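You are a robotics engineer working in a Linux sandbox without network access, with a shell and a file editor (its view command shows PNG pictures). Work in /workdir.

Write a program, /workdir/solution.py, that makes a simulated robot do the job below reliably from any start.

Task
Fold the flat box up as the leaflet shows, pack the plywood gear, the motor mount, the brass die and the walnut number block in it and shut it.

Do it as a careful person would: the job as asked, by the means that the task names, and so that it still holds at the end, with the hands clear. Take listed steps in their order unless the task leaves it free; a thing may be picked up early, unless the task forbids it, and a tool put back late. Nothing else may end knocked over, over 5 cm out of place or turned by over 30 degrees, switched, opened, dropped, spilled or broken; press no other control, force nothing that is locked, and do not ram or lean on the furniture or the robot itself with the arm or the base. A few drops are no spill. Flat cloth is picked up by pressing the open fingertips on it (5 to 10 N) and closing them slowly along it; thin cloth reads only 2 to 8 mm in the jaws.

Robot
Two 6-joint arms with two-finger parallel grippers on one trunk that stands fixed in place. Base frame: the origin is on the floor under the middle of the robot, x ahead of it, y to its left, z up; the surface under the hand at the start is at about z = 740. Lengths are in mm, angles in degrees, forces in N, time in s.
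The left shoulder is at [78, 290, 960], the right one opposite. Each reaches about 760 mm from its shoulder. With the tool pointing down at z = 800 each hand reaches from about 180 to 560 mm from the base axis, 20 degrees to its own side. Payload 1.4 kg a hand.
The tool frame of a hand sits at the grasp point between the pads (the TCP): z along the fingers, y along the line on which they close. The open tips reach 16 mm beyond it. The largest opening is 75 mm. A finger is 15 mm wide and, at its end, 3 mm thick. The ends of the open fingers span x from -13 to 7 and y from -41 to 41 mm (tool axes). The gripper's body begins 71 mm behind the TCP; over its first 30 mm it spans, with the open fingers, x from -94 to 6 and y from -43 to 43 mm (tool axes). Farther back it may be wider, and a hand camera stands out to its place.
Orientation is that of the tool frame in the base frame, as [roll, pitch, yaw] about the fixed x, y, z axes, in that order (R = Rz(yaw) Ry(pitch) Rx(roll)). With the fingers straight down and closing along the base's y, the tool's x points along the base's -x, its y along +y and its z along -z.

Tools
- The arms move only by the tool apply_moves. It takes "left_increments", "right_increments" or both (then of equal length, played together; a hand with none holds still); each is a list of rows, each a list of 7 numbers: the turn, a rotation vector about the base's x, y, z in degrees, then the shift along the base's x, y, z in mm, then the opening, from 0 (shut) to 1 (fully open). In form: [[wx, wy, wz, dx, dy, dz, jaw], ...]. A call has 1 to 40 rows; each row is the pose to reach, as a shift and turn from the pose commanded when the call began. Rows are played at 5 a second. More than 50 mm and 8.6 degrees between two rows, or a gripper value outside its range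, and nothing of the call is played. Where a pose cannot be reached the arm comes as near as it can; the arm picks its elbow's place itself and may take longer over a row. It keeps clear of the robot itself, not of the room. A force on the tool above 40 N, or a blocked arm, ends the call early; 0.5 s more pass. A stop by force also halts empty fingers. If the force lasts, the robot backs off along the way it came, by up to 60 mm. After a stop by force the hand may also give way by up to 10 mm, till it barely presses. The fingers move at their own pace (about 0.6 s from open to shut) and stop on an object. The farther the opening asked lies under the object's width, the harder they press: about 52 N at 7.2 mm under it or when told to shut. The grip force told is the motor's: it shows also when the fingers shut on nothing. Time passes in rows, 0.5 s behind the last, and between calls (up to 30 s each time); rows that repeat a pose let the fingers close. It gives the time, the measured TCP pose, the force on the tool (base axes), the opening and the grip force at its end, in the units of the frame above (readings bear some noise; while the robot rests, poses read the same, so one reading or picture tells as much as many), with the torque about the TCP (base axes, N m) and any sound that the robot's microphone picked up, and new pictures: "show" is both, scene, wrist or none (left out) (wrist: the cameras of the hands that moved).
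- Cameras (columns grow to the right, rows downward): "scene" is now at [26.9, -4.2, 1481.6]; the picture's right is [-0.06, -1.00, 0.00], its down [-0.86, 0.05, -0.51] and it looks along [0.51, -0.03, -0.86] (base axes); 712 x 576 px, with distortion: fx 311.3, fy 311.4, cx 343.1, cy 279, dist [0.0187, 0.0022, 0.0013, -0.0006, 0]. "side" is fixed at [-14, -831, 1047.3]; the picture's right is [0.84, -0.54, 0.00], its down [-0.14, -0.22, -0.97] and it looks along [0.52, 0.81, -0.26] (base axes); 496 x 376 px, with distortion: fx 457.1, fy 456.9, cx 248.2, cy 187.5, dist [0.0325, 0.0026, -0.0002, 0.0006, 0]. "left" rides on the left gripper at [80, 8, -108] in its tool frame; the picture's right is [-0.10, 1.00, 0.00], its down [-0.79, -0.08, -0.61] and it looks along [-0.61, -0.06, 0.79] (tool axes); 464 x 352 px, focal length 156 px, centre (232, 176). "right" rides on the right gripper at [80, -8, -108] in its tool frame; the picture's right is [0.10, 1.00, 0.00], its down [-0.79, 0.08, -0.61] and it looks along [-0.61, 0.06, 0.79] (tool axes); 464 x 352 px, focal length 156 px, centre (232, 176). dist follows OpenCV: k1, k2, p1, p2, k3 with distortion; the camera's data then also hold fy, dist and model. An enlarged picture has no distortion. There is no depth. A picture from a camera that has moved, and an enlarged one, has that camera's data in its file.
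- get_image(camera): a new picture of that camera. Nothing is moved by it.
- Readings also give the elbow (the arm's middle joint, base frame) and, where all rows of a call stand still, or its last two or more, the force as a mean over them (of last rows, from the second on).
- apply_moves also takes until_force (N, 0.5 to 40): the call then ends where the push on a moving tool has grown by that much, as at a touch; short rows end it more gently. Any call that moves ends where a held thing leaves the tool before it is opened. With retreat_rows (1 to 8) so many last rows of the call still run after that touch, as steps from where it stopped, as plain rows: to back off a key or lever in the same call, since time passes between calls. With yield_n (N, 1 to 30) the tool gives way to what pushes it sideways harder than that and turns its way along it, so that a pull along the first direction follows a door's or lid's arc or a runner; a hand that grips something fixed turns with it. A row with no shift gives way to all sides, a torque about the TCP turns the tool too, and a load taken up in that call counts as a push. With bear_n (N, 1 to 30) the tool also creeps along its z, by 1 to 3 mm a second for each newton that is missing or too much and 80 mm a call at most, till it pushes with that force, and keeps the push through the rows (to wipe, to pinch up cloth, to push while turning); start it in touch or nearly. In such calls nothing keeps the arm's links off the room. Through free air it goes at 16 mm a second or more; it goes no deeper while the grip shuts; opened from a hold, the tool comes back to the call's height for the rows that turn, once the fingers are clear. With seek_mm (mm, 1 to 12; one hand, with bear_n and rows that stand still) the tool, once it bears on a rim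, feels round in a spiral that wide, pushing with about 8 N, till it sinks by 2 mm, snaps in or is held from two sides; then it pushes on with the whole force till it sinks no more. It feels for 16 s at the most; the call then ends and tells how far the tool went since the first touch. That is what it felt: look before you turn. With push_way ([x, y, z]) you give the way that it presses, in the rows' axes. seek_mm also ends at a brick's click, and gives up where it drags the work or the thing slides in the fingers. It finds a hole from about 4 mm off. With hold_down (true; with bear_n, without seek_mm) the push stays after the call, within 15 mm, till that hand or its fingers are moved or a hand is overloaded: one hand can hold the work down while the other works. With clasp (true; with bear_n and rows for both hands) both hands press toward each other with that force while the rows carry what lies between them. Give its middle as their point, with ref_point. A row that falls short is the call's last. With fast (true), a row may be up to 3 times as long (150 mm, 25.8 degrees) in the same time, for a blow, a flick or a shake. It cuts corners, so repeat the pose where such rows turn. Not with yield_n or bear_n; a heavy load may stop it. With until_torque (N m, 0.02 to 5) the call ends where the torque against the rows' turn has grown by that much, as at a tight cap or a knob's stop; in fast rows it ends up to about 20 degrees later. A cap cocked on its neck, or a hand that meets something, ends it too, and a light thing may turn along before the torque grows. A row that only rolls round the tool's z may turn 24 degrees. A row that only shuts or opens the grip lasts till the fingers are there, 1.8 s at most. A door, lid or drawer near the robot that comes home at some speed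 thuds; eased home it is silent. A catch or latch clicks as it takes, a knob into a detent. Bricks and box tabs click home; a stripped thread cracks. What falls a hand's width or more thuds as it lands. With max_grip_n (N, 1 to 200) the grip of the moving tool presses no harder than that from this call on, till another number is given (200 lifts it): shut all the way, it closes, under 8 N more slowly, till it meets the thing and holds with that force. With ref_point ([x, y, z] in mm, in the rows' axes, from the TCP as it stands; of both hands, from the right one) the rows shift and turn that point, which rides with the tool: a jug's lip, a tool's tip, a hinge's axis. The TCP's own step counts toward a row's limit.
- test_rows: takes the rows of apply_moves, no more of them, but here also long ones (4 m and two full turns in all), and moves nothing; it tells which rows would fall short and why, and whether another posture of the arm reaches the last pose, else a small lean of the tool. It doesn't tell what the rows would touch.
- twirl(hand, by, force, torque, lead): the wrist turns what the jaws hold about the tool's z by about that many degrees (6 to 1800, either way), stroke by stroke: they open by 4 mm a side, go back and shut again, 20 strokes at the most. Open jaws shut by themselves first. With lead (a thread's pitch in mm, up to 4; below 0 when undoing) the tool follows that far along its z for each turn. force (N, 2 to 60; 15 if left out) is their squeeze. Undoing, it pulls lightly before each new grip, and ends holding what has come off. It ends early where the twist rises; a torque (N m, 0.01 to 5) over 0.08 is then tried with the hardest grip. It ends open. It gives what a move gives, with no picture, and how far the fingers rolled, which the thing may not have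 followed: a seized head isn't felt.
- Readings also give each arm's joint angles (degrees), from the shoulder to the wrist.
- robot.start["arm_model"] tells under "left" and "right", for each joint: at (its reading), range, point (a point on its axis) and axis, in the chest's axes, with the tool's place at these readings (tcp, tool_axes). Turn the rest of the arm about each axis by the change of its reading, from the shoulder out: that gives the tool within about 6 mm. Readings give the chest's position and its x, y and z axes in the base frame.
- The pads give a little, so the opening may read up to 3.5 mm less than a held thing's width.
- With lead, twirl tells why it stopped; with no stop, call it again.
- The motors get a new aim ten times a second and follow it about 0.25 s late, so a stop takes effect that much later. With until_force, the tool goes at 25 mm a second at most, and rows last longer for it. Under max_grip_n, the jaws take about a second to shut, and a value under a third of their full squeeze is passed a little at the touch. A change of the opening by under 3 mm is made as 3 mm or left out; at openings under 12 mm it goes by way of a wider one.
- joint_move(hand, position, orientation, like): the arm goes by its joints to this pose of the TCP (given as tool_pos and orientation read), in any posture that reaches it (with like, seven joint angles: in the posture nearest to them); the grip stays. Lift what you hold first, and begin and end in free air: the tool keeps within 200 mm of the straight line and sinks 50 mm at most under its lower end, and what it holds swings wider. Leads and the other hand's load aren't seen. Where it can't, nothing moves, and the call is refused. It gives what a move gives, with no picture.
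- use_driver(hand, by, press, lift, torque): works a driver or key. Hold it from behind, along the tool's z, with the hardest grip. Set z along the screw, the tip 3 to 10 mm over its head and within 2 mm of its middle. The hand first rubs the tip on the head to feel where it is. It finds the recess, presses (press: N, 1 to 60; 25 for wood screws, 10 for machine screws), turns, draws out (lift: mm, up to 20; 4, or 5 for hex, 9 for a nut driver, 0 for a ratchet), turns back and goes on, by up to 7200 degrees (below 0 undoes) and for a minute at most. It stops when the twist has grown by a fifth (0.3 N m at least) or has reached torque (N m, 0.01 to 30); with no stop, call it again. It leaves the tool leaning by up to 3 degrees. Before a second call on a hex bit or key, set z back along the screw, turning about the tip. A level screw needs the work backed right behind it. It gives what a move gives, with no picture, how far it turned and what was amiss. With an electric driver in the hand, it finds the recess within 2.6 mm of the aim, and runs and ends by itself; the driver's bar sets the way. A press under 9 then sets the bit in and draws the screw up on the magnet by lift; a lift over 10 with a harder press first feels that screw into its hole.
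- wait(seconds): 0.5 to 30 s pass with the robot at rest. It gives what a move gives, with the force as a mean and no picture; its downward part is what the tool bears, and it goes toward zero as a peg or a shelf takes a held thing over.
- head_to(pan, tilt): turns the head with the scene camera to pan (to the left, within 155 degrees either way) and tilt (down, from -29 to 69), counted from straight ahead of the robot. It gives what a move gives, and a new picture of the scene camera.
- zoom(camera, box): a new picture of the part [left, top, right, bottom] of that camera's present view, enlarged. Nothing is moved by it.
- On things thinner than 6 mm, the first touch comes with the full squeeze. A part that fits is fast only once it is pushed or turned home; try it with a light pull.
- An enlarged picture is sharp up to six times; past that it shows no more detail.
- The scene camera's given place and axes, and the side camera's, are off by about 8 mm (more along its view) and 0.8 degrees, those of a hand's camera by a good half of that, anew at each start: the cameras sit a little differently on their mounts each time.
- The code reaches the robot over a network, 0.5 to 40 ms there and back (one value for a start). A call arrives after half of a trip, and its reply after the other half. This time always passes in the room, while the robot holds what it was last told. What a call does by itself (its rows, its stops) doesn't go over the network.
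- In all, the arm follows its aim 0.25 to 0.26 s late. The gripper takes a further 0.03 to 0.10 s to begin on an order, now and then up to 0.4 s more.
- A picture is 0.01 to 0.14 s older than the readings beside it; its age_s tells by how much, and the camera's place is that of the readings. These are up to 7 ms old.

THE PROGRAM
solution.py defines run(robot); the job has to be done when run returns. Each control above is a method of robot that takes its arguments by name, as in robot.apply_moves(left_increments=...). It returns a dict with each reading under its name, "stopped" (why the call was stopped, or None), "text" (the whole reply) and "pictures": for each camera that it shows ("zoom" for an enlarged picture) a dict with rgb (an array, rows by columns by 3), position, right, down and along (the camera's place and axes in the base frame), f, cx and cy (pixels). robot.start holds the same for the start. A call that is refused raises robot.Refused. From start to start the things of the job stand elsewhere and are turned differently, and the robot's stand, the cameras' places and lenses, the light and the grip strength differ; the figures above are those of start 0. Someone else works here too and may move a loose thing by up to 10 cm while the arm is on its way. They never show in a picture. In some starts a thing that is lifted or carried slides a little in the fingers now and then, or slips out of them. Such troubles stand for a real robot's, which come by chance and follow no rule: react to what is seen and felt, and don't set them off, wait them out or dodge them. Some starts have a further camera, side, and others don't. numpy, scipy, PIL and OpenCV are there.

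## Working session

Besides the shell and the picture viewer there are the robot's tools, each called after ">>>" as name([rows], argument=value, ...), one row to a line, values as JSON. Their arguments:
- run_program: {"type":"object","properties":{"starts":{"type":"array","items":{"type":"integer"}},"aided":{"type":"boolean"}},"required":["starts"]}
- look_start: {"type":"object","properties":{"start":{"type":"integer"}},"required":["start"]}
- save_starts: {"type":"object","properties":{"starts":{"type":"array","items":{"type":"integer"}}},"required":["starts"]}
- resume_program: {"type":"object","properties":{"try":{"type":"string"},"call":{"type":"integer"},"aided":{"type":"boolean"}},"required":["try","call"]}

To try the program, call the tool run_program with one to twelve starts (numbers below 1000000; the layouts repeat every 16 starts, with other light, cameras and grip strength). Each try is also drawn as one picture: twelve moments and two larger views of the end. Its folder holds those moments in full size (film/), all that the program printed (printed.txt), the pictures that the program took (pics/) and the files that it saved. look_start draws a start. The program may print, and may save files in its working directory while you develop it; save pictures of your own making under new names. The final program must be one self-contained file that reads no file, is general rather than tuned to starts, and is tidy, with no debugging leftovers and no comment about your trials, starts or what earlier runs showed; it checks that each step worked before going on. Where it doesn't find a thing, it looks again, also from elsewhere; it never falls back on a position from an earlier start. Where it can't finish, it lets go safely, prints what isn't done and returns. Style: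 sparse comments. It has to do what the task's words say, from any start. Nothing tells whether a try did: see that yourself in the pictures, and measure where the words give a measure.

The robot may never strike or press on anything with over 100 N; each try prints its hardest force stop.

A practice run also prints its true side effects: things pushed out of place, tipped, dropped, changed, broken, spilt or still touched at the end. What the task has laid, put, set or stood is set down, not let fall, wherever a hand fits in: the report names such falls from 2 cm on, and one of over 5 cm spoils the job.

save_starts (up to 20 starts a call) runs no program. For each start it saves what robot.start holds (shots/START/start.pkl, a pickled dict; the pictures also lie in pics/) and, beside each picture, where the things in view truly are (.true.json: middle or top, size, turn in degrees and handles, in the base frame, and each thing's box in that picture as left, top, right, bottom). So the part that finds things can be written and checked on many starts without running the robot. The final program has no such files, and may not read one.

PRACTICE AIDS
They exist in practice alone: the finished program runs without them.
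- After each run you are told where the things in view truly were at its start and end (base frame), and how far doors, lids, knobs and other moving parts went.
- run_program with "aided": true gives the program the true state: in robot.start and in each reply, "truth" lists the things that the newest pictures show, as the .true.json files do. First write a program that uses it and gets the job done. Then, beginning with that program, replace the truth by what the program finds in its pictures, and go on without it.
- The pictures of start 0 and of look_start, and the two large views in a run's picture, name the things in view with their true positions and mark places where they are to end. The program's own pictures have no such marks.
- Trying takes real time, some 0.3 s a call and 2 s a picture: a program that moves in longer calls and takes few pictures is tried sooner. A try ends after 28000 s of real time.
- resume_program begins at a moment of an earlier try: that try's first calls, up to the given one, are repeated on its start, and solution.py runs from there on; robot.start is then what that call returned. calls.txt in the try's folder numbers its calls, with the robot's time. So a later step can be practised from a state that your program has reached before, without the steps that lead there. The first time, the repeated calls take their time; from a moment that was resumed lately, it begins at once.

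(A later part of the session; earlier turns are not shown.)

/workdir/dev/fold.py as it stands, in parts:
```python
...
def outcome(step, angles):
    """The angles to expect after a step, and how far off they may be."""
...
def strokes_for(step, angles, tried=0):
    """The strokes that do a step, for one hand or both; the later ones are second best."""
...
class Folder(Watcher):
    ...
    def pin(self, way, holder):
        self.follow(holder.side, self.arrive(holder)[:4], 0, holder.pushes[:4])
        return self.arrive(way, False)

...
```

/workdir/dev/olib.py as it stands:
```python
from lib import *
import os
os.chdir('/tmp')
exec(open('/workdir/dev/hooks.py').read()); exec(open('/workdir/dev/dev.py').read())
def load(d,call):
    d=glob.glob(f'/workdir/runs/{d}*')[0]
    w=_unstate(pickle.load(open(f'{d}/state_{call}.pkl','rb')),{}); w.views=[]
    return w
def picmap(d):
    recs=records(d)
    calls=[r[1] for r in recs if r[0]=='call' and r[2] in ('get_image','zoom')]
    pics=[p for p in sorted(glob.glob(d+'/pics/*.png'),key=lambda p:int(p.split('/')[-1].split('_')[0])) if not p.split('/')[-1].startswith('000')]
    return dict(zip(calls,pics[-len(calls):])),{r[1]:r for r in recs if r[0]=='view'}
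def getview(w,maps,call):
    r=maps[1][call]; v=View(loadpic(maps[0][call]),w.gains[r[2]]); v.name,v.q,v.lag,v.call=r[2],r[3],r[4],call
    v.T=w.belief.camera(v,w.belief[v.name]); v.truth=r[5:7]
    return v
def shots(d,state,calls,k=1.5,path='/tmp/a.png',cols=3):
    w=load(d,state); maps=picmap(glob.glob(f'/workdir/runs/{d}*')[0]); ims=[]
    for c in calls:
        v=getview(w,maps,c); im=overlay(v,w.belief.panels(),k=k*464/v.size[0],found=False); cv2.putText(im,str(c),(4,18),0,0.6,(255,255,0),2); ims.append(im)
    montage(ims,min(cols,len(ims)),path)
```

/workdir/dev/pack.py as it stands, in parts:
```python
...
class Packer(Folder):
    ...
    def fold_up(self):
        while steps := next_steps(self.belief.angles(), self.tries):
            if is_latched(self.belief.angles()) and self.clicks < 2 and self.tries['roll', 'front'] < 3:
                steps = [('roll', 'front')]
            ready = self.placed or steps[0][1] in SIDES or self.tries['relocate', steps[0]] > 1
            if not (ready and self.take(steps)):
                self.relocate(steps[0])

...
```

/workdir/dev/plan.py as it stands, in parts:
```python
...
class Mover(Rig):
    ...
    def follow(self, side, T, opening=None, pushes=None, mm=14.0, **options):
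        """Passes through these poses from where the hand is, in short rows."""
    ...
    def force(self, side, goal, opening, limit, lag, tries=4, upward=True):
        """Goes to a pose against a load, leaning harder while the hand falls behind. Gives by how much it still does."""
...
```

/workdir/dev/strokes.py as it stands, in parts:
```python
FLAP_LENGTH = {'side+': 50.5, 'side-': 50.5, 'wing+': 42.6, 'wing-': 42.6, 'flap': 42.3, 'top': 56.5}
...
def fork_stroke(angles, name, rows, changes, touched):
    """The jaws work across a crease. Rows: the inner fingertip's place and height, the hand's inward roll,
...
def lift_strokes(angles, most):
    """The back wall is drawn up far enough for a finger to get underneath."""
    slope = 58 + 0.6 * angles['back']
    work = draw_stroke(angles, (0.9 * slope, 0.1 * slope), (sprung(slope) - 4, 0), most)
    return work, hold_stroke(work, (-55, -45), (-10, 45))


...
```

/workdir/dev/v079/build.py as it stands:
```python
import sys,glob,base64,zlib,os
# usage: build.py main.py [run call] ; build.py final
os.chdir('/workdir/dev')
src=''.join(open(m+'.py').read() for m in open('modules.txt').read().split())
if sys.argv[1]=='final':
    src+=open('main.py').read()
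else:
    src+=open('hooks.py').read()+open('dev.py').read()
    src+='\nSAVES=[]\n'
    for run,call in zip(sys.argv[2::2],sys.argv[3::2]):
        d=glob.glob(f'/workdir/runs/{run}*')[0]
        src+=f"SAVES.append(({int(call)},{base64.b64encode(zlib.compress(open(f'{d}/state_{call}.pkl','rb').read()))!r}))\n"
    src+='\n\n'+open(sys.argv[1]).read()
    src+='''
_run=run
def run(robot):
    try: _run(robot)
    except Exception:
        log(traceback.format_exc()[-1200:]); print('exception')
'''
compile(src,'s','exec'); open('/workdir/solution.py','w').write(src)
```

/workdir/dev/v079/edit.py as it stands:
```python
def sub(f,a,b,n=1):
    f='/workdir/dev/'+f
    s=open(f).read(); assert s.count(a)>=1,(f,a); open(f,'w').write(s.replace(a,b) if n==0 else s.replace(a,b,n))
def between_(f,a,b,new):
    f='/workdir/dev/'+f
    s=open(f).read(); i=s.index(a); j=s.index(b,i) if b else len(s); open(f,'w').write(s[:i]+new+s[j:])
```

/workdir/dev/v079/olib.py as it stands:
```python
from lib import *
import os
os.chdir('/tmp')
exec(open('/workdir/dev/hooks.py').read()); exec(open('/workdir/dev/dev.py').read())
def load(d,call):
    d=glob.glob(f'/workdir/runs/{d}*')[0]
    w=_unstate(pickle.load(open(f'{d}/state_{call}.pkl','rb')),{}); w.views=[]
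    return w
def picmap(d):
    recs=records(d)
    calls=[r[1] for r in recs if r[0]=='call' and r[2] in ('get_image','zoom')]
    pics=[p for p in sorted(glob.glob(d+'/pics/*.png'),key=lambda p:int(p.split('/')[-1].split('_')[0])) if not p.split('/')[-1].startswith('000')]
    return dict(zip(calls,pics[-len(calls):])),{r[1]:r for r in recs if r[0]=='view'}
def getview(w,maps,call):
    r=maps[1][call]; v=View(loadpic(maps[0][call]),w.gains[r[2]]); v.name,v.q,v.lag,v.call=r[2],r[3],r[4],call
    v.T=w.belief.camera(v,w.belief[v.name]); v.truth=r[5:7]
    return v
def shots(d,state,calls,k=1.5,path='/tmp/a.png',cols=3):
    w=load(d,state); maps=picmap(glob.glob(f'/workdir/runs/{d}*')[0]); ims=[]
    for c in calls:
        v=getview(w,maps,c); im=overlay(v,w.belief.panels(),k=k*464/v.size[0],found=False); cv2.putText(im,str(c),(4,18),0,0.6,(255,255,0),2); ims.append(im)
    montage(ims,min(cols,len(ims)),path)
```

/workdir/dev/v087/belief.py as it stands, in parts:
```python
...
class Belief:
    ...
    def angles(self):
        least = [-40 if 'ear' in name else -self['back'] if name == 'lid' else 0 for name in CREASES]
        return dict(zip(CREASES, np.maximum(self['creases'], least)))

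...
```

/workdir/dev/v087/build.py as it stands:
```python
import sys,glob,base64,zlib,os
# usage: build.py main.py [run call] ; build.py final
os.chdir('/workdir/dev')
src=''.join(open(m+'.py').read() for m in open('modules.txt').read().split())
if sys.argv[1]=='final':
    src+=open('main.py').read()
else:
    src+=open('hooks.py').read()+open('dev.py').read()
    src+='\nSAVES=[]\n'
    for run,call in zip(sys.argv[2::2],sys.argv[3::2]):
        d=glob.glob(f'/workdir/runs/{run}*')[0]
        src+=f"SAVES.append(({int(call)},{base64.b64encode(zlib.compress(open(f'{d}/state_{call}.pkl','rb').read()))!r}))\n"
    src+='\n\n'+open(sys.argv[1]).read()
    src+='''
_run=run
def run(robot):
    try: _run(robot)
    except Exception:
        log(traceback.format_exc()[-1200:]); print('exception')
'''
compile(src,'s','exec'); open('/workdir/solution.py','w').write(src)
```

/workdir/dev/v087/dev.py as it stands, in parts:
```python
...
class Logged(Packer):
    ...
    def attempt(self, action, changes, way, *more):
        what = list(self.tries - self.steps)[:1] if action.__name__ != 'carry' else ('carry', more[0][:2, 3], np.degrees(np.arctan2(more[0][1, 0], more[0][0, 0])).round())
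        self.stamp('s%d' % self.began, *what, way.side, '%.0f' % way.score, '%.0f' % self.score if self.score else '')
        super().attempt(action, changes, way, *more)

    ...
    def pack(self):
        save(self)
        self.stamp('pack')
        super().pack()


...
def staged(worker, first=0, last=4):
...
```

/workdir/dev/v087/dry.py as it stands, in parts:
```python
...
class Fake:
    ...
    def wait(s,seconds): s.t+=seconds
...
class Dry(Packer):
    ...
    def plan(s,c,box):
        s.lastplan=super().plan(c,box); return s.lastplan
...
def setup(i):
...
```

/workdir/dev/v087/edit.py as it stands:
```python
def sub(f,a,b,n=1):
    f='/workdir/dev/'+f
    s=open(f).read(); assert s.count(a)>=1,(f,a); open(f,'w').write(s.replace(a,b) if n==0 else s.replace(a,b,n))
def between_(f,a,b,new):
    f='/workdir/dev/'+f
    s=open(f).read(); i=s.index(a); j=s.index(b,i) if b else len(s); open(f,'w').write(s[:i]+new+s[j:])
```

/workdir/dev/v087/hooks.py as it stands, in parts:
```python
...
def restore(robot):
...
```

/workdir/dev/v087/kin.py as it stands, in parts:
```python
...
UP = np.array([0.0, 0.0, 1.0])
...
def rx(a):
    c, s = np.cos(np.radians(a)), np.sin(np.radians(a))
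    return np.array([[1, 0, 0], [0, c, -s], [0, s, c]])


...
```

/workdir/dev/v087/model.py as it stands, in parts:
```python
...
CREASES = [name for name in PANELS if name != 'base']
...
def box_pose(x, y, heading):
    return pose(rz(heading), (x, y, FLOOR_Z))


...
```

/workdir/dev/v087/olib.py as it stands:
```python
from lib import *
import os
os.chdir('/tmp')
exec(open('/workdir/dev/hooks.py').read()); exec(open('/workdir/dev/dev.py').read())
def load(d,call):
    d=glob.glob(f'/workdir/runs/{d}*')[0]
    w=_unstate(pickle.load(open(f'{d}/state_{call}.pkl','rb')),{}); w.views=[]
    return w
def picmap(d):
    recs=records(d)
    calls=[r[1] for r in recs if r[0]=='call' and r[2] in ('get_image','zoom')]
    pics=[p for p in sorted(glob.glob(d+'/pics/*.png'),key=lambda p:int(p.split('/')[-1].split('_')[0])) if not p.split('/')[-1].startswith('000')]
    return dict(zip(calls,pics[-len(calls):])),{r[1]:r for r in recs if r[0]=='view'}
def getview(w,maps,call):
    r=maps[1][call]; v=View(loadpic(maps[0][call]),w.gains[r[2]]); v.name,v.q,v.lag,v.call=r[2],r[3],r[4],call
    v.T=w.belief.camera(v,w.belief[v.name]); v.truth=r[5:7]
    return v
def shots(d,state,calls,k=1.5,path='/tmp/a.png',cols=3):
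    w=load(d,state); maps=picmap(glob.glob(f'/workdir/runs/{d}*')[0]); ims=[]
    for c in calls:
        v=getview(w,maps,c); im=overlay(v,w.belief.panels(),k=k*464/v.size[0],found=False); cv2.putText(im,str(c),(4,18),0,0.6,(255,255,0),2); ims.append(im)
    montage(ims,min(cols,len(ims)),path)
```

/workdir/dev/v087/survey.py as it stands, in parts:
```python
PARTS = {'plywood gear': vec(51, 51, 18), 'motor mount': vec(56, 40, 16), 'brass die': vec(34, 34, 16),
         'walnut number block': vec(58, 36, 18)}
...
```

```bash
cd /workdir/dev; export OMP_NUM_THREADS=1 OPENBLAS_NUM_THREADS=1; cat > ed6.py <<'E'
from edit import *
between_('strokes.py',"def draw_stroke(","def lift_strokes(",
'''def draw_stroke(angles, turn, end, most):
    """The jaws take the lid's flap, draw the back wall and the lid by it to two poses in turn, and bend it inward on the way."""
    start, lean = (angles['back'], angles['lid']), angles['back'] + angles['lid'] + angles['flap'] - 90
    first, loose = min(lean, 12), min(sum(end) - 8, most)
    states = [(*start, first, lean - first, spare, away) for spare, away in ((18, 60), (18, 0), (0, 0), (0, 0))]
    states += [(*state, 0, 0, 0) for state in np.linspace((*start, first), (*turn, most), 5)[1:]]
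    states += [(*end, roll, 0, spare, away) for roll, spare, away in ((most, 0, 0), (loose, 0, 0), (loose, 18, 0), (loose, 18, 45))]
    rows, changes = [], []
    for back, lid, roll, skew, spare, away in states:
        along, across = FLAP_LENGTH['flap'] * rx(skew)[1:, 1]
        crease = 51.2 * rx(back)[1:, 1] + 153 * rx(back + lid)[1:, 1]
        rows.append((*(crease + rx(roll)[1:, 1:] @ (-spare - across, along - 28 + away)), roll, min(2 * spare + across, 75), 0))
        changes.append({'back': back, 'lid': lid, 'flap': 90 + roll + skew - back - lid})
    return fork_stroke(angles, 'back', rows, changes, ('lid', 'flap'))


''')
E
python3 ed6.py; cat > h2.py <<'E'
from dry import *
w=setup(9)
for n in PARTS: del w.room.blocks[n]
for box in ((400,-80,80),(416,-70,89),(372,-18,78),(380,-120,74)):
  for st in ({'back':52,'lid':54,'flap':34},{'back':52,'lid':54,'flap':55},{'back':38,'lid':0,'flap':55},{'back':70,'lid':60,'flap':20}):
    a={**dict.fromkeys(CREASES,89),'top':79,'inner':100,**st}
    t=time.time(); f=w.plan(strokes_for(('refold','lid'),a),box_pose(*box))
    print(box,st,f and (round(f[0]),f[1].side,round(np.degrees(np.arccos(-f[1].T[8,2,2]))),round(f[1].score)),'%.0fs'%(time.time()-t))
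E
python3 h2.py
```

```text
(400, -80, 80) {'back': 52, 'lid': 54, 'flap': 34} (20, 'right', 56, 4) 0s
(400, -80, 80) {'back': 52, 'lid': 54, 'flap': 55} (21, 'right', 56, 5) 0s
(400, -80, 80) {'back': 38, 'lid': 0, 'flap': 55} (30, 'right', 52, 14) 0s
(400, -80, 80) {'back': 70, 'lid': 60, 'flap': 20} (10, 'right', 56, -4) 0s
(416, -70, 89) {'back': 52, 'lid': 54, 'flap': 34} (21, 'right', 56, 5) 0s
(416, -70, 89) {'back': 52, 'lid': 54, 'flap': 55} (22, 'right', 56, 6) 0s
(416, -70, 89) {'back': 38, 'lid': 0, 'flap': 55} (29, 'right', 52, 13) 0s
(416, -70, 89) {'back': 70, 'lid': 60, 'flap': 20} (17, 'right', 56, 3) 0s
(372, -18, 78) {'back': 52, 'lid': 54, 'flap': 34} None 1s
(372, -18, 78) {'back': 52, 'lid': 54, 'flap': 55} (5, 'right', 56, -9) 1s
(372, -18, 78) {'back': 38, 'lid': 0, 'flap': 55} (28, 'right', 52, 12) 0s
(372, -18, 78) {'back': 70, 'lid': 60, 'flap': 20} None 1s
(380, -120, 74) {'back': 52, 'lid': 54, 'flap': 34} (21, 'right', 56, 5) 0s
(380, -120, 74) {'back': 52, 'lid': 54, 'flap': 55} (21, 'right', 56, 6) 0s
(380, -120, 74) {'back': 38, 'lid': 0, 'flap': 55} (30, 'right', 52, 14) 0s
(380, -120, 74) {'back': 70, 'lid': 60, 'flap': 20} (16, 'right', 56, 2) 0s
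```

```bash
cd /workdir/dev; export OMP_NUM_THREADS=1 OPENBLAS_NUM_THREADS=1; python3 - <<'E'
from edit import *
sub('strokes.py',"first, loose = min(lean, 12), min(sum(end) - 8, most)","first, loose = lean if lean < 15 else 3, min(sum(end) - 8, most)")
E
python3 h2.py | cut -c1-100 | sed -n 9,12p; cat >> dev.py <<'E'


def spoil(w):
    """A shut that leaves the flap outside."""
    step = ('shut', 'lid')
    found = w.plan(strokes_for(step, w.belief.angles()), w.belief.box())
    if not found: return

    def bad_shut(way, holder):
        side, T = way.side, w.pin(way, holder)
        H = w.belief.box() @ holder.T
        w.follow(side, T[:10], 0)
        w.follow(holder.side, H[[10, 11, 18]], 0, mm=8)
        w.follow(side, T[10:18], 0)
        w.force(side, T[18], 0, 14, 3)
        w.follow(side, [T[19]] * 3, 0, -8 * UP)
        w.robot.wait(seconds=8)
        w.arms[side].load[:] = 0
        w.follow(side, T[19:], 0)
        w.follow(side, T[9::-1], 0, mm=25)
    w.attempt(bad_shut, outcome(step, w.belief.angles()), *found[1:])
E
cat > e10.py <<'E'
def run(robot):
    w = restore(robot)
    w.fold_up()
    w.pack()
    spoil(w)
    staged(w, 3)
E
python3 build.py e10.py 086_start89 498
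```

```text
(372, -18, 78) {'back': 52, 'lid': 54, 'flap': 34} (21, 'right', 56, 5) 0s
(372, -18, 78) {'back': 52, 'lid': 54, 'flap': 55} (22, 'right', 56, 6) 0s
(372, -18, 78) {'back': 38, 'lid': 0, 'flap': 55} (28, 'right', 52, 12) 0s
(372, -18, 78) {'back': 70, 'lid': 60, 'flap': 20} (16, 'right', 56, 2) 0s
```

>>> resume_program(try="086_start89", call=498, aided=true)

```text
start 89: the program ran to its end; ended at 1758 s after 299 calls; force stops 1, the hardest at 40 N; side effects: none; picture: runs/088_start89/film.png
truly, at the start (base frame, mm): flat box middle [325.0, -293.0, 741.0], turned 150.0 degrees; plywood gear middle [581.0, -71.0, 749.0], turned -157.0 degrees; flat box inside top [324.0, -294.0, 743.0], turned 150.0 degrees; motor mount middle [381.0, 7.0, 748.0], turned 97.0 degrees; brass die middle [502.0, -111.0, 748.0], turned -49.0 degrees; walnut number block middle [472.0, -34.0, 749.0], turned 153.0 degrees; flat box right side middle [227.0, -237.0, 741.0], turned to 0.0 degrees (shut 90.0, open 0.0); flat box front wall middle [378.0, -199.0, 741.0], turned to -0.0 degrees (shut 90.0, open 0.0); flat box right front ear middle [281.0, -144.0, 741.0], turned to -0.0 degrees (shut 90.0, open 0.0); flat box wall top middle [392.0, -174.0, 741.0], turned to -0.0 degrees (shut 90.0, open 0.0); flat box back wall middle [272.0, -386.0, 741.0], turned to -0.0 degrees (shut 90.0, open 0.0); flat box inner wall middle [406.0, -149.0, 741.0], turned to -0.0 degrees (shut 90.0, open 0.0); flat box right back ear middle [175.0, -330.0, 741.0], turned to 0.0 degrees (shut 90.0, open 0.0); flat box left side middle [422.0, -348.0, 741.0], turned to 0.0 degrees (shut 90.0, open 0.0); flat box left front ear middle [475.0, -254.0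, 741.0], turned to -0.0 degrees (shut 90.0, open 0.0); flat box left back ear middle [370.0, -441.0, 741.0], turned to 0.0 degrees (shut 90.0, open 0.0)
truly, at the end (base frame, mm): flat box middle [399.0, -97.0, 741.0], turned 164.0 degrees; plywood gear middle [370.0, -111.0, 752.0], turned -157.0 degrees; flat box inside top [399.0, -98.0, 743.0], turned 164.0 degrees; motor mount middle [440.0, -79.0, 751.0], turned -16.0 degrees; brass die middle [432.0, -117.0, 751.0], turned -40.0 degrees; walnut number block middle [376.0, -67.0, 752.0], turned 162.0 degrees; flat box lid middle [386.0, -142.0, 807.0], turned to 112.9 degrees (shut 90.0, open 0.0); flat box back wall middle [371.0, -193.0, 760.0], turned to 44.6 degrees (shut 90.0, open 0.0); flat box left lid wing middle [464.0, -154.0, 790.0], turned to 99.1 degrees (shut 90.0, open 0.0); flat box left back ear middle [465.0, -168.0, 767.0], turned to 172.0 degrees (shut 90.0, open 0.0); flat box right lid wing middle [313.0, -110.0, 790.0], turned to 99.1 degrees (shut 90.0, open 0.0); flat box right back ear middle [305.0, -121.0, 767.0], turned to 172.0 degrees (shut 90.0, open 0.0); flat box lid flap middle [411.0, -58.0, 824.0], turned to 56.9 degrees (shut 90.0, open 0.0); box leaflet middle [546.0, -538.0, 873.0], turned -130.0 degrees; flat box left side middle [483.0, -122.0, 767.0], turned to 88.3 degrees (shut 90.0, open 0.0); flat box right side middle [315.0, -72.0, 767.0], turned to 88.3 degrees (shut 90.0, open 0.0)
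truly, parts that move: flat box right side turns from 90 (shut) to 0 (open) degrees: 0 at the start, 0 to 140.2 on the way, 88.3 at the end; flat box front wall turns from 90 (shut) to 0 (open) degrees: -0 at the start, -1.9 to 92.2 on the way, 89.7 at the end; flat box right front ear turns from 90 (shut) to 0 (open) degrees: -0 at the start, -8.3 to 154 on the way, 90 at the end; flat box wall top turns from 90 (shut) to 0 (open) degrees: -0 at the start, -3.9 to 79.7 on the way, 73.4 at the end; flat box back wall turns from 90 (shut) to 0 (open) degrees: -0 at the start, -0.3 to 90.5 on the way, 44.6 at the end; flat box inner wall turns from 90 (shut) to 0 (open) degrees: -0 at the start, -0 to 123.3 on the way, 105.5 at the end; flat box right back ear turns from 90 (shut) to 0 (open) degrees: 0 at the start, -8.5 to 172 on the way, 172 at the end; flat box left side turns from 90 (shut) to 0 (open) degrees: 0 at the start, 0 to 141.4 on the way, 88.3 at the end
trouble there is no place where the hands can get at the box
```

```bash
cd /workdir/dev; grep -v spot ../runs/088_start89/log.txt | cut -c1-200
```

```text
[500 t1015 w1133] s499 ('lift', 'back') right 10 26
    m512 g0 box 394,-99,80 e2,-8,-0.8 | back 15/16 lid 3/-1 flap 105/84! w+ 93/91
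[515 t1050 w1174] s514 ('sweep', 'back') right 7 19
    m524 g0 box 394,-99,80 e1,-7,-0.7 | front 90/90 top 75/79! back 39/90! flap 84/84
[526 t1085 w1210] pack
[527 t1085 w1213] transfer walnut number block left 12 11 True
    s539
[539 t1107 w1234] transfer motor mount right 12 14 True
    s552
[552 t1138 w1263] transfer brass die right 10 16 True
    s564
[564 t1160 w1285] transfer plywood gear right 3 7 True
    s576
[576 t1183 w1308] s514 ('handle', 'motor mount') right 14 27
      fit refused 593 right
      locate True [395.3 -99.2  80.4] [394. -91.  81.]
    m592 g0 box 395,-99,80 e1,-8,-0.7 | top 73/79! back 52/90! lid 54/54 flap 84/36! w- 77/92!
[596 t1230 w1389] s595 ('shut', 'lid') right 14 28
    MISHAP the box is not as it was ['shut', 'pin', 'arrive']
    m598 g0 box 395,-97,80 e1,-6,-0.6 | front 92/90 top 73/79! back 50/90! lid 57/54 flap 31/36! w- 79/92!
[601 t1243 w1425] s600 ('refold', 'lid') right 8 24
      fit refused 614 right
      locate True [ 554.3 -188.1   35.4] [ 546. -181.   40.]
      fit refused 614 right
      fit refused 618 right
      locate True [ 544.7 -187.8   41.3] [ 544. -179.   41.]
    m610 g2 box 544,-188,41 e0,-9,0.2 | front 91/90 top 72/79! back 15/5! lid 43/38! flap 2/53! s- 85/89 w- 80/92!
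[620 t1310 w1505] s619 ('refold', 'lid') right 2 11
      fit refused 627 right
      locate True [ 544.6 -188.5   41.1] [ 544. -179.   41.]
      fit refused 627 right
    MISHAP the box is not as it was ['refold', 'sweep', 'pin', 'arrive']
    m630 g0 box 544,-188,40 e0,-9,-0.9 | top 72/79! back 3/5 lid 40/38 flap 57/53 s- 88/89 w- 80/92!
[633 t1325 w1540] s632 ('refold', 'lid') right -0 8
      fit refused 646 right
      locate True [ 569.  -247.1   11.1] [ 560. -233.   12.]
      fit refused 649 right
      locate True [ 541.4 -242.8    6.8] [ 538. -232.    7.]
      fit refused 649 right
      fit refused 652 right
      locate True [ 538.4 -235.9    0.7] [ 535. -225.    3.]
      fit refused 652 right
      settle for ('flap',)
    m642 g3 box 538,-236,1 e3,-11,-2.2 | top 72/79! back 28/5! lid 29/35! flap 38/30!? w- 95/92
[654 t1374 w1617] no way for [('refold', 'lid')]
[654 t1374 w1617] relocate ('refold', 'lid')
    places 6s [(50, 3), (50, 3), (50, 3), (50, 3)]
[654 t1374 w1623] s654 carry [ 400. -100.] 80.0 right 6 28
    m660 g0 box 412,-109,79 e2,-7,-1.3 | top 71/78! back 14/13 lid 40/38 flap 23/30! w+ 95/91!
[663 t1402 w1665] s662 ('refold', 'lid') right 16 35
    m673 g0 box 413,-110,79 e2,-6,-0.4 | top 71/79! back 8/13! lid 20/30! flap 81/57! w+ 93/91
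[676 t1438 w1721] s675 ('shut', 'lid') right 14 28
    MISHAP the lid sticks ['shut']
      fit refused 692 right
      locate True [450.1 -97.8  93.9] [ 448.  -91. -265.]
    m691 g0 box 450,-97,94 e2,-6,-1.2 | top 71/79! back 14/51! lid 44/43 flap 55/57 w- 93/92
[695 t1483 w1784] s694 ('shut', 'lid') right 16 29
    MISHAP the lid sticks ['shut']
      fit refused 710 scene
      locate True [451.9 -87.3 100.5] [ 450.  -80. -259.]
    m708 g1 box 453,-87,101 e3,-7,-0.4 | top 70/78! back 16/49! be- 87/116!
[714 t1533 w1851] s713 ('refold', 'lid') right 12 33
    m723 g0 box 454,-89,101 e2,-6,-0.3 | top 70/78! back 6/49! lid 26/30! flap 59/57 be- 87/116!
[726 t1574 w1909] no way for [('shut', 'lid')]
[726 t1574 w1909] relocate ('shut', 'lid')
    places 5s [(30, 2), (29, 2), (28, 2), (28, 2)]
[726 t1574 w1913] s726 carry [ 400. -100.] 74.0 right 16 27
    m732 g0 box 400,-102,73 e2,-6,-1.1 | top 70/78! back 9/6 lid 29/30 s+ 89/88 be- 90/92
[735 t1606 w1939] s734 ('shut', 'lid') right 15 31
      fit refused 763 right
      locate True [ 401.1 -102.8   72.7] [399. -97.  73.]
    m762 g0 box 401,-102,73 e2,-5,-0.3 | top 69/76! back 19/6! lid 67/66 be+ 93/172! w- 95/99!
[766 t1668 w2029] s765 ('shut', 'lid') right 20 36
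    m787 g0 box 401,-102,73 e2,-5,-1.3 | back 75/45! lid 97/113! be+ 93/104! w+ 68/99! be- 105/92! w- 82/99!
[790 t1722 w2097] no way for [('refold', 'lid')]
[790 t1722 w2097] relocate ('refold', 'lid')
    places 5s []
[791 t1722 w2106] no way for [('refold', 'lid')]
[791 t1722 w2106] relocate ('refold', 'lid')
    places 4s []
[792 t1722 w2114] no way for [('refold', 'lid')]
[792 t1722 w2114] relocate ('refold', 'lid')
    places 5s []
[793 t1722 w2123] no way for [('refold', 'lid')]
[793 t1722 w2123] relocate ('refold', 'lid')
    places 4s []
[794 t1722 w2131] no way for [('refold', 'lid')]
[794 t1722 w2131] relocate ('refold', 'lid')
  STAGE MISHAP Trouble there is no place where the hands can get at the box ['close', 'relocate', 'relocate']
TROUBLE there is no place where the hands can get at the box ['persist', 'call', 'close', 'relocate', 'relocate']
end 1757.7 {'w+': 99, 'flap': 57, 'lid': 113, 'w-': 99, 'back': 45, 'be+': 172, 'be-': 172, 's+': 88, 's-': 88, 'top': 73, 'inner': 106, 'fe+': 90, 'front': 90, 'fe-': 90}
```

View /workdir/runs/088_start89/film.png

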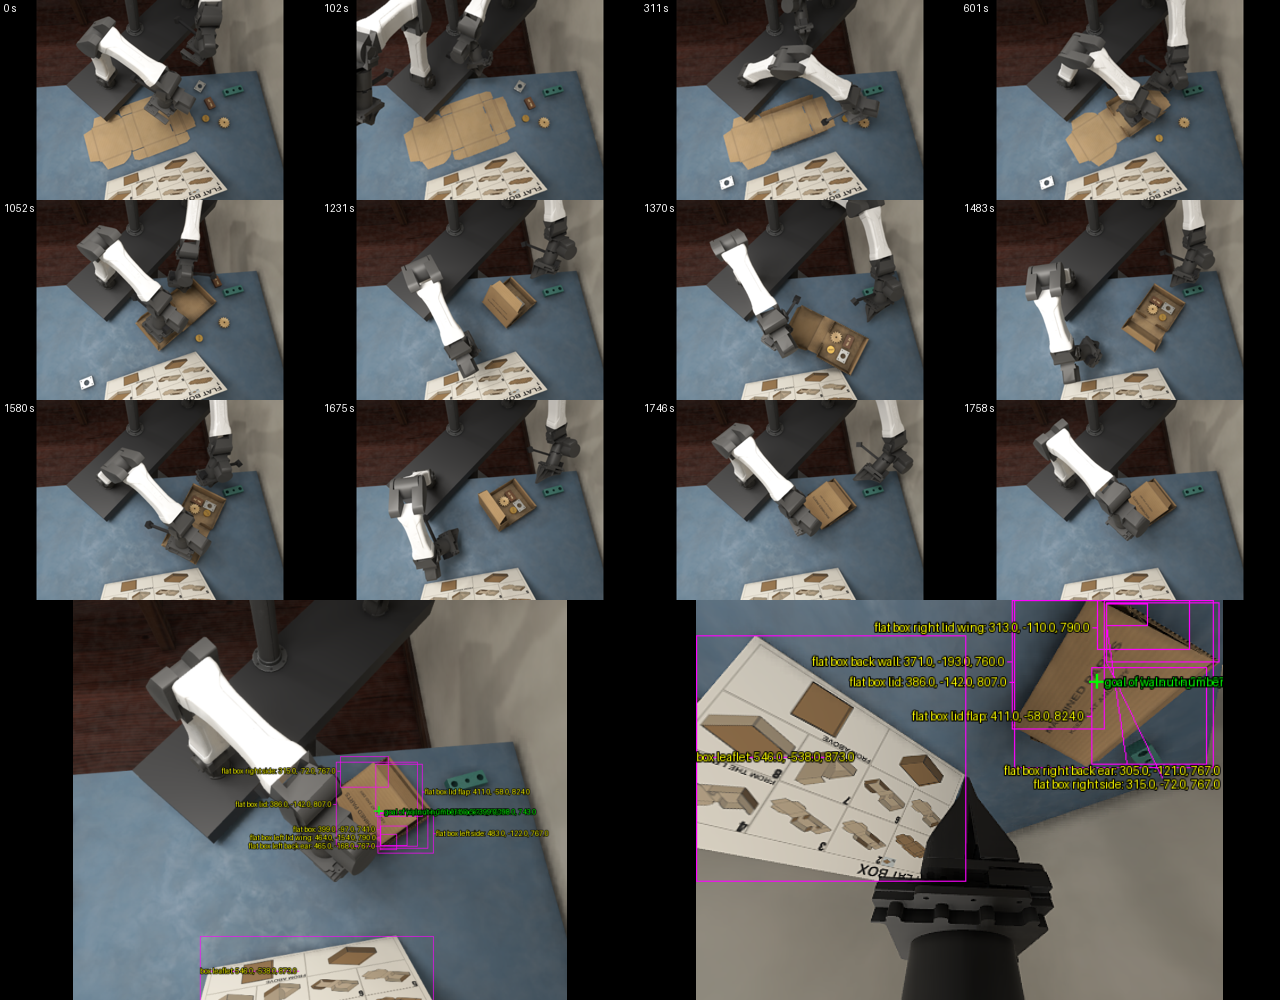

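```bash
cd /workdir/dev; export OMP_NUM_THREADS=1 OPENBLAS_NUM_THREADS=1; python3 calls.py 088_start89 601 611 | cut -c1-170; grep -h -E "MISHAP|settle for|locate" ../runs/086_start*/log.txt | sed -E 's/[0-9.-]+/N/g' | cut -c1-150 | sort | uniq -c | sort -rn | head -30; for d in ../runs/086_start*; do echo $(basename $d) $(grep -o -E "\('[a-z]+', '[a-z_+-]+'\) (left|right)" $d/log.txt | sed -E "s/[(')]//g; s/, /:/; s/ .*//" | sort | uniq -c | awk '$1>2 || ($1>1 && $2!~/prise/) {printf "%s×%s ",$2,$1}'); done
```

```text
602 l 12 w0/0 g41 [72, 41, 91] z [-0.2 -0.1 -1. ] F [-2  1  0] lag [ 0 -1  1 -1 -1 -1] 
604 l 6 w0/0 g41 [75, 42, 52] z [-0.1 -0.1 -1. ] F [ 0  1 13] lag [ 0 -4 -2  0 -3  1] 
605 r 17 w65/65 g0 [[-26, 35, 248], [-91, 36, 252]] z [-0.1 -0.2 -1. ] F [3 2 0] lag [ 0  1 -1  1 -1  1] 
607 r 28 w2/0 g53 [-263, 37, 81] z [-0.8 -0.2 -0.6] F [-1  1  1] lag [ 1 -1 -1  1 -2  1] 
608 wait
609 r 12 w36/36 g0 [[-249, 33, 128], [-285, 34, 135]] z [-0.2 -0.2 -0.9] F [ 0 -1  0] lag [-1  1  1 -2 -1 -1] 
610 l 4 w0/0 g41 [72, 38, 92] z [-0.2 -0.1 -1. ] F [ 0  0 -2] lag [ 0  1  1 -2 -1  0] 
     12 [N tN wN] relocate ('prise', 'top')
     10       locate True [ N N   N] [ N N   N]
      7     MISHAP stopped in row N (left hand): the arm was blocked (hand on something outside); the commanded pose is now the measured one ['prise', 'play',
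      5     MISHAP stopped in row N (right hand): the force on the tool passed its limit at N N (the readings are from after the stop); the commanded pose is 
      4 [N tN wN] relocate ('prise', 'wing+')
      4     MISHAP stopped in row N (right hand): the arm was blocked (hand on something outside); the commanded pose is now the measured one ['prise', 'play'
      4       locate True [N N  N] [N N  N]
      3 [N tN wN] relocate ('bend', 'side+')
      3       settle for ('front_ear+',)
      3       locate True [N N   N] [N N  N]
      2 [N tN wN] relocate ('prise', 'side+')
      2     MISHAP the motor mount has been moved ['rake', 'close_in']
      2     MISHAP stopped in row N (left hand): the force on the tool passed its limit at N N (the readings are from after the stop); the commanded pose is n
      1 [N tN wN] relocate ('sweep', 'back_ear+')
      1 [N tN wN] relocate ('sweep', 'back')
      1   STAGE MISHAP Trouble the plywood gear is not to be seen ['pack', 'pack', 'pack_one', 'handle', 'handle', 'seek']
      1     MISHAP the motor mount is not where it was ['transfer', 'close_in']
      1     MISHAP the motor mount is not in the jaws ['transfer']
      1     MISHAP the front wall does not roll over ['roll']
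      1     MISHAP the brass die is not in the jaws ['transfer']
      1     MISHAP the box is not as it was ['sweep', 'pin', 'arrive']
      1     MISHAP the box is not as it was ['prise', 'arrive']
      1     MISHAP stopped in row N (right hand): the held thing left the tool; the commanded pose is now the measured one ['transfer', 'go', '<lambda>', 'try
      1     MISHAP stopped in row N (right hand): the held thing left the tool; the commanded pose is now the measured one ['transfer', 'follow', 'play', 'sen
      1     MISHAP stopped in row N (right hand): the arm was blocked; the commanded pose is now the measured one ['prise', 'play', 'send', 'send']
      1     MISHAP a pose is out of reach ['straighten', 'follow', 'play', 'send', 'send']
      1     MISHAP a pose is out of reach ['roll', 'follow', 'play', 'send', 'send']
      1       settle for ('wing+',)
      1       settle for ('back_ear+',)
      1       locate True [N  N   N] [N  N  N]
086_start106 bend:side+×2 bend:side-×2 overbend:wing+×2 prise:top×4
086_start80 lift:back×2 overbend:wing+×3 prise:side+×3 prise:top×3
086_start81 bend:side+×2 lift:back×3
086_start83 bend:side+×2 lift:back×2 overbend:wing+×2 prise:wing-×3
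086_start85 lift:back×2
086_start87 bend:side+×2 lift:back×2 overbend:wing+×2 roll:front×3 straighten:side+×2 straighten:side-×2
086_start89 bend:flap×2 lift:back×2 overbend:wing+×2 prise:flap×3 prise:side-×3 prise:top×6 prise:wing+×3 sweep:back×2 sweep:front_ear+×2
086_start90 bend:side+×2 lift:back×2 overbend:wing+×2 prise:top×5 prise:wing+×3 straighten:side+×2 straighten:side-×2 sweep:back_ear-×2
086_start91 bend:side+×2 bend:wing+×2 lift:back×2 overbend:wing+×2 straighten:side+×2 sweep:front_ear+×2
086_start92 lift:back×2 overbend:wing+×2 overbend:wing-×2 straighten:side-×2
086_start94 lift:back×2 overbend:wing+×2
086_start95 prise:side+×3 roll:front×2 straighten:side-×2 sweep:back_ear-×2
```

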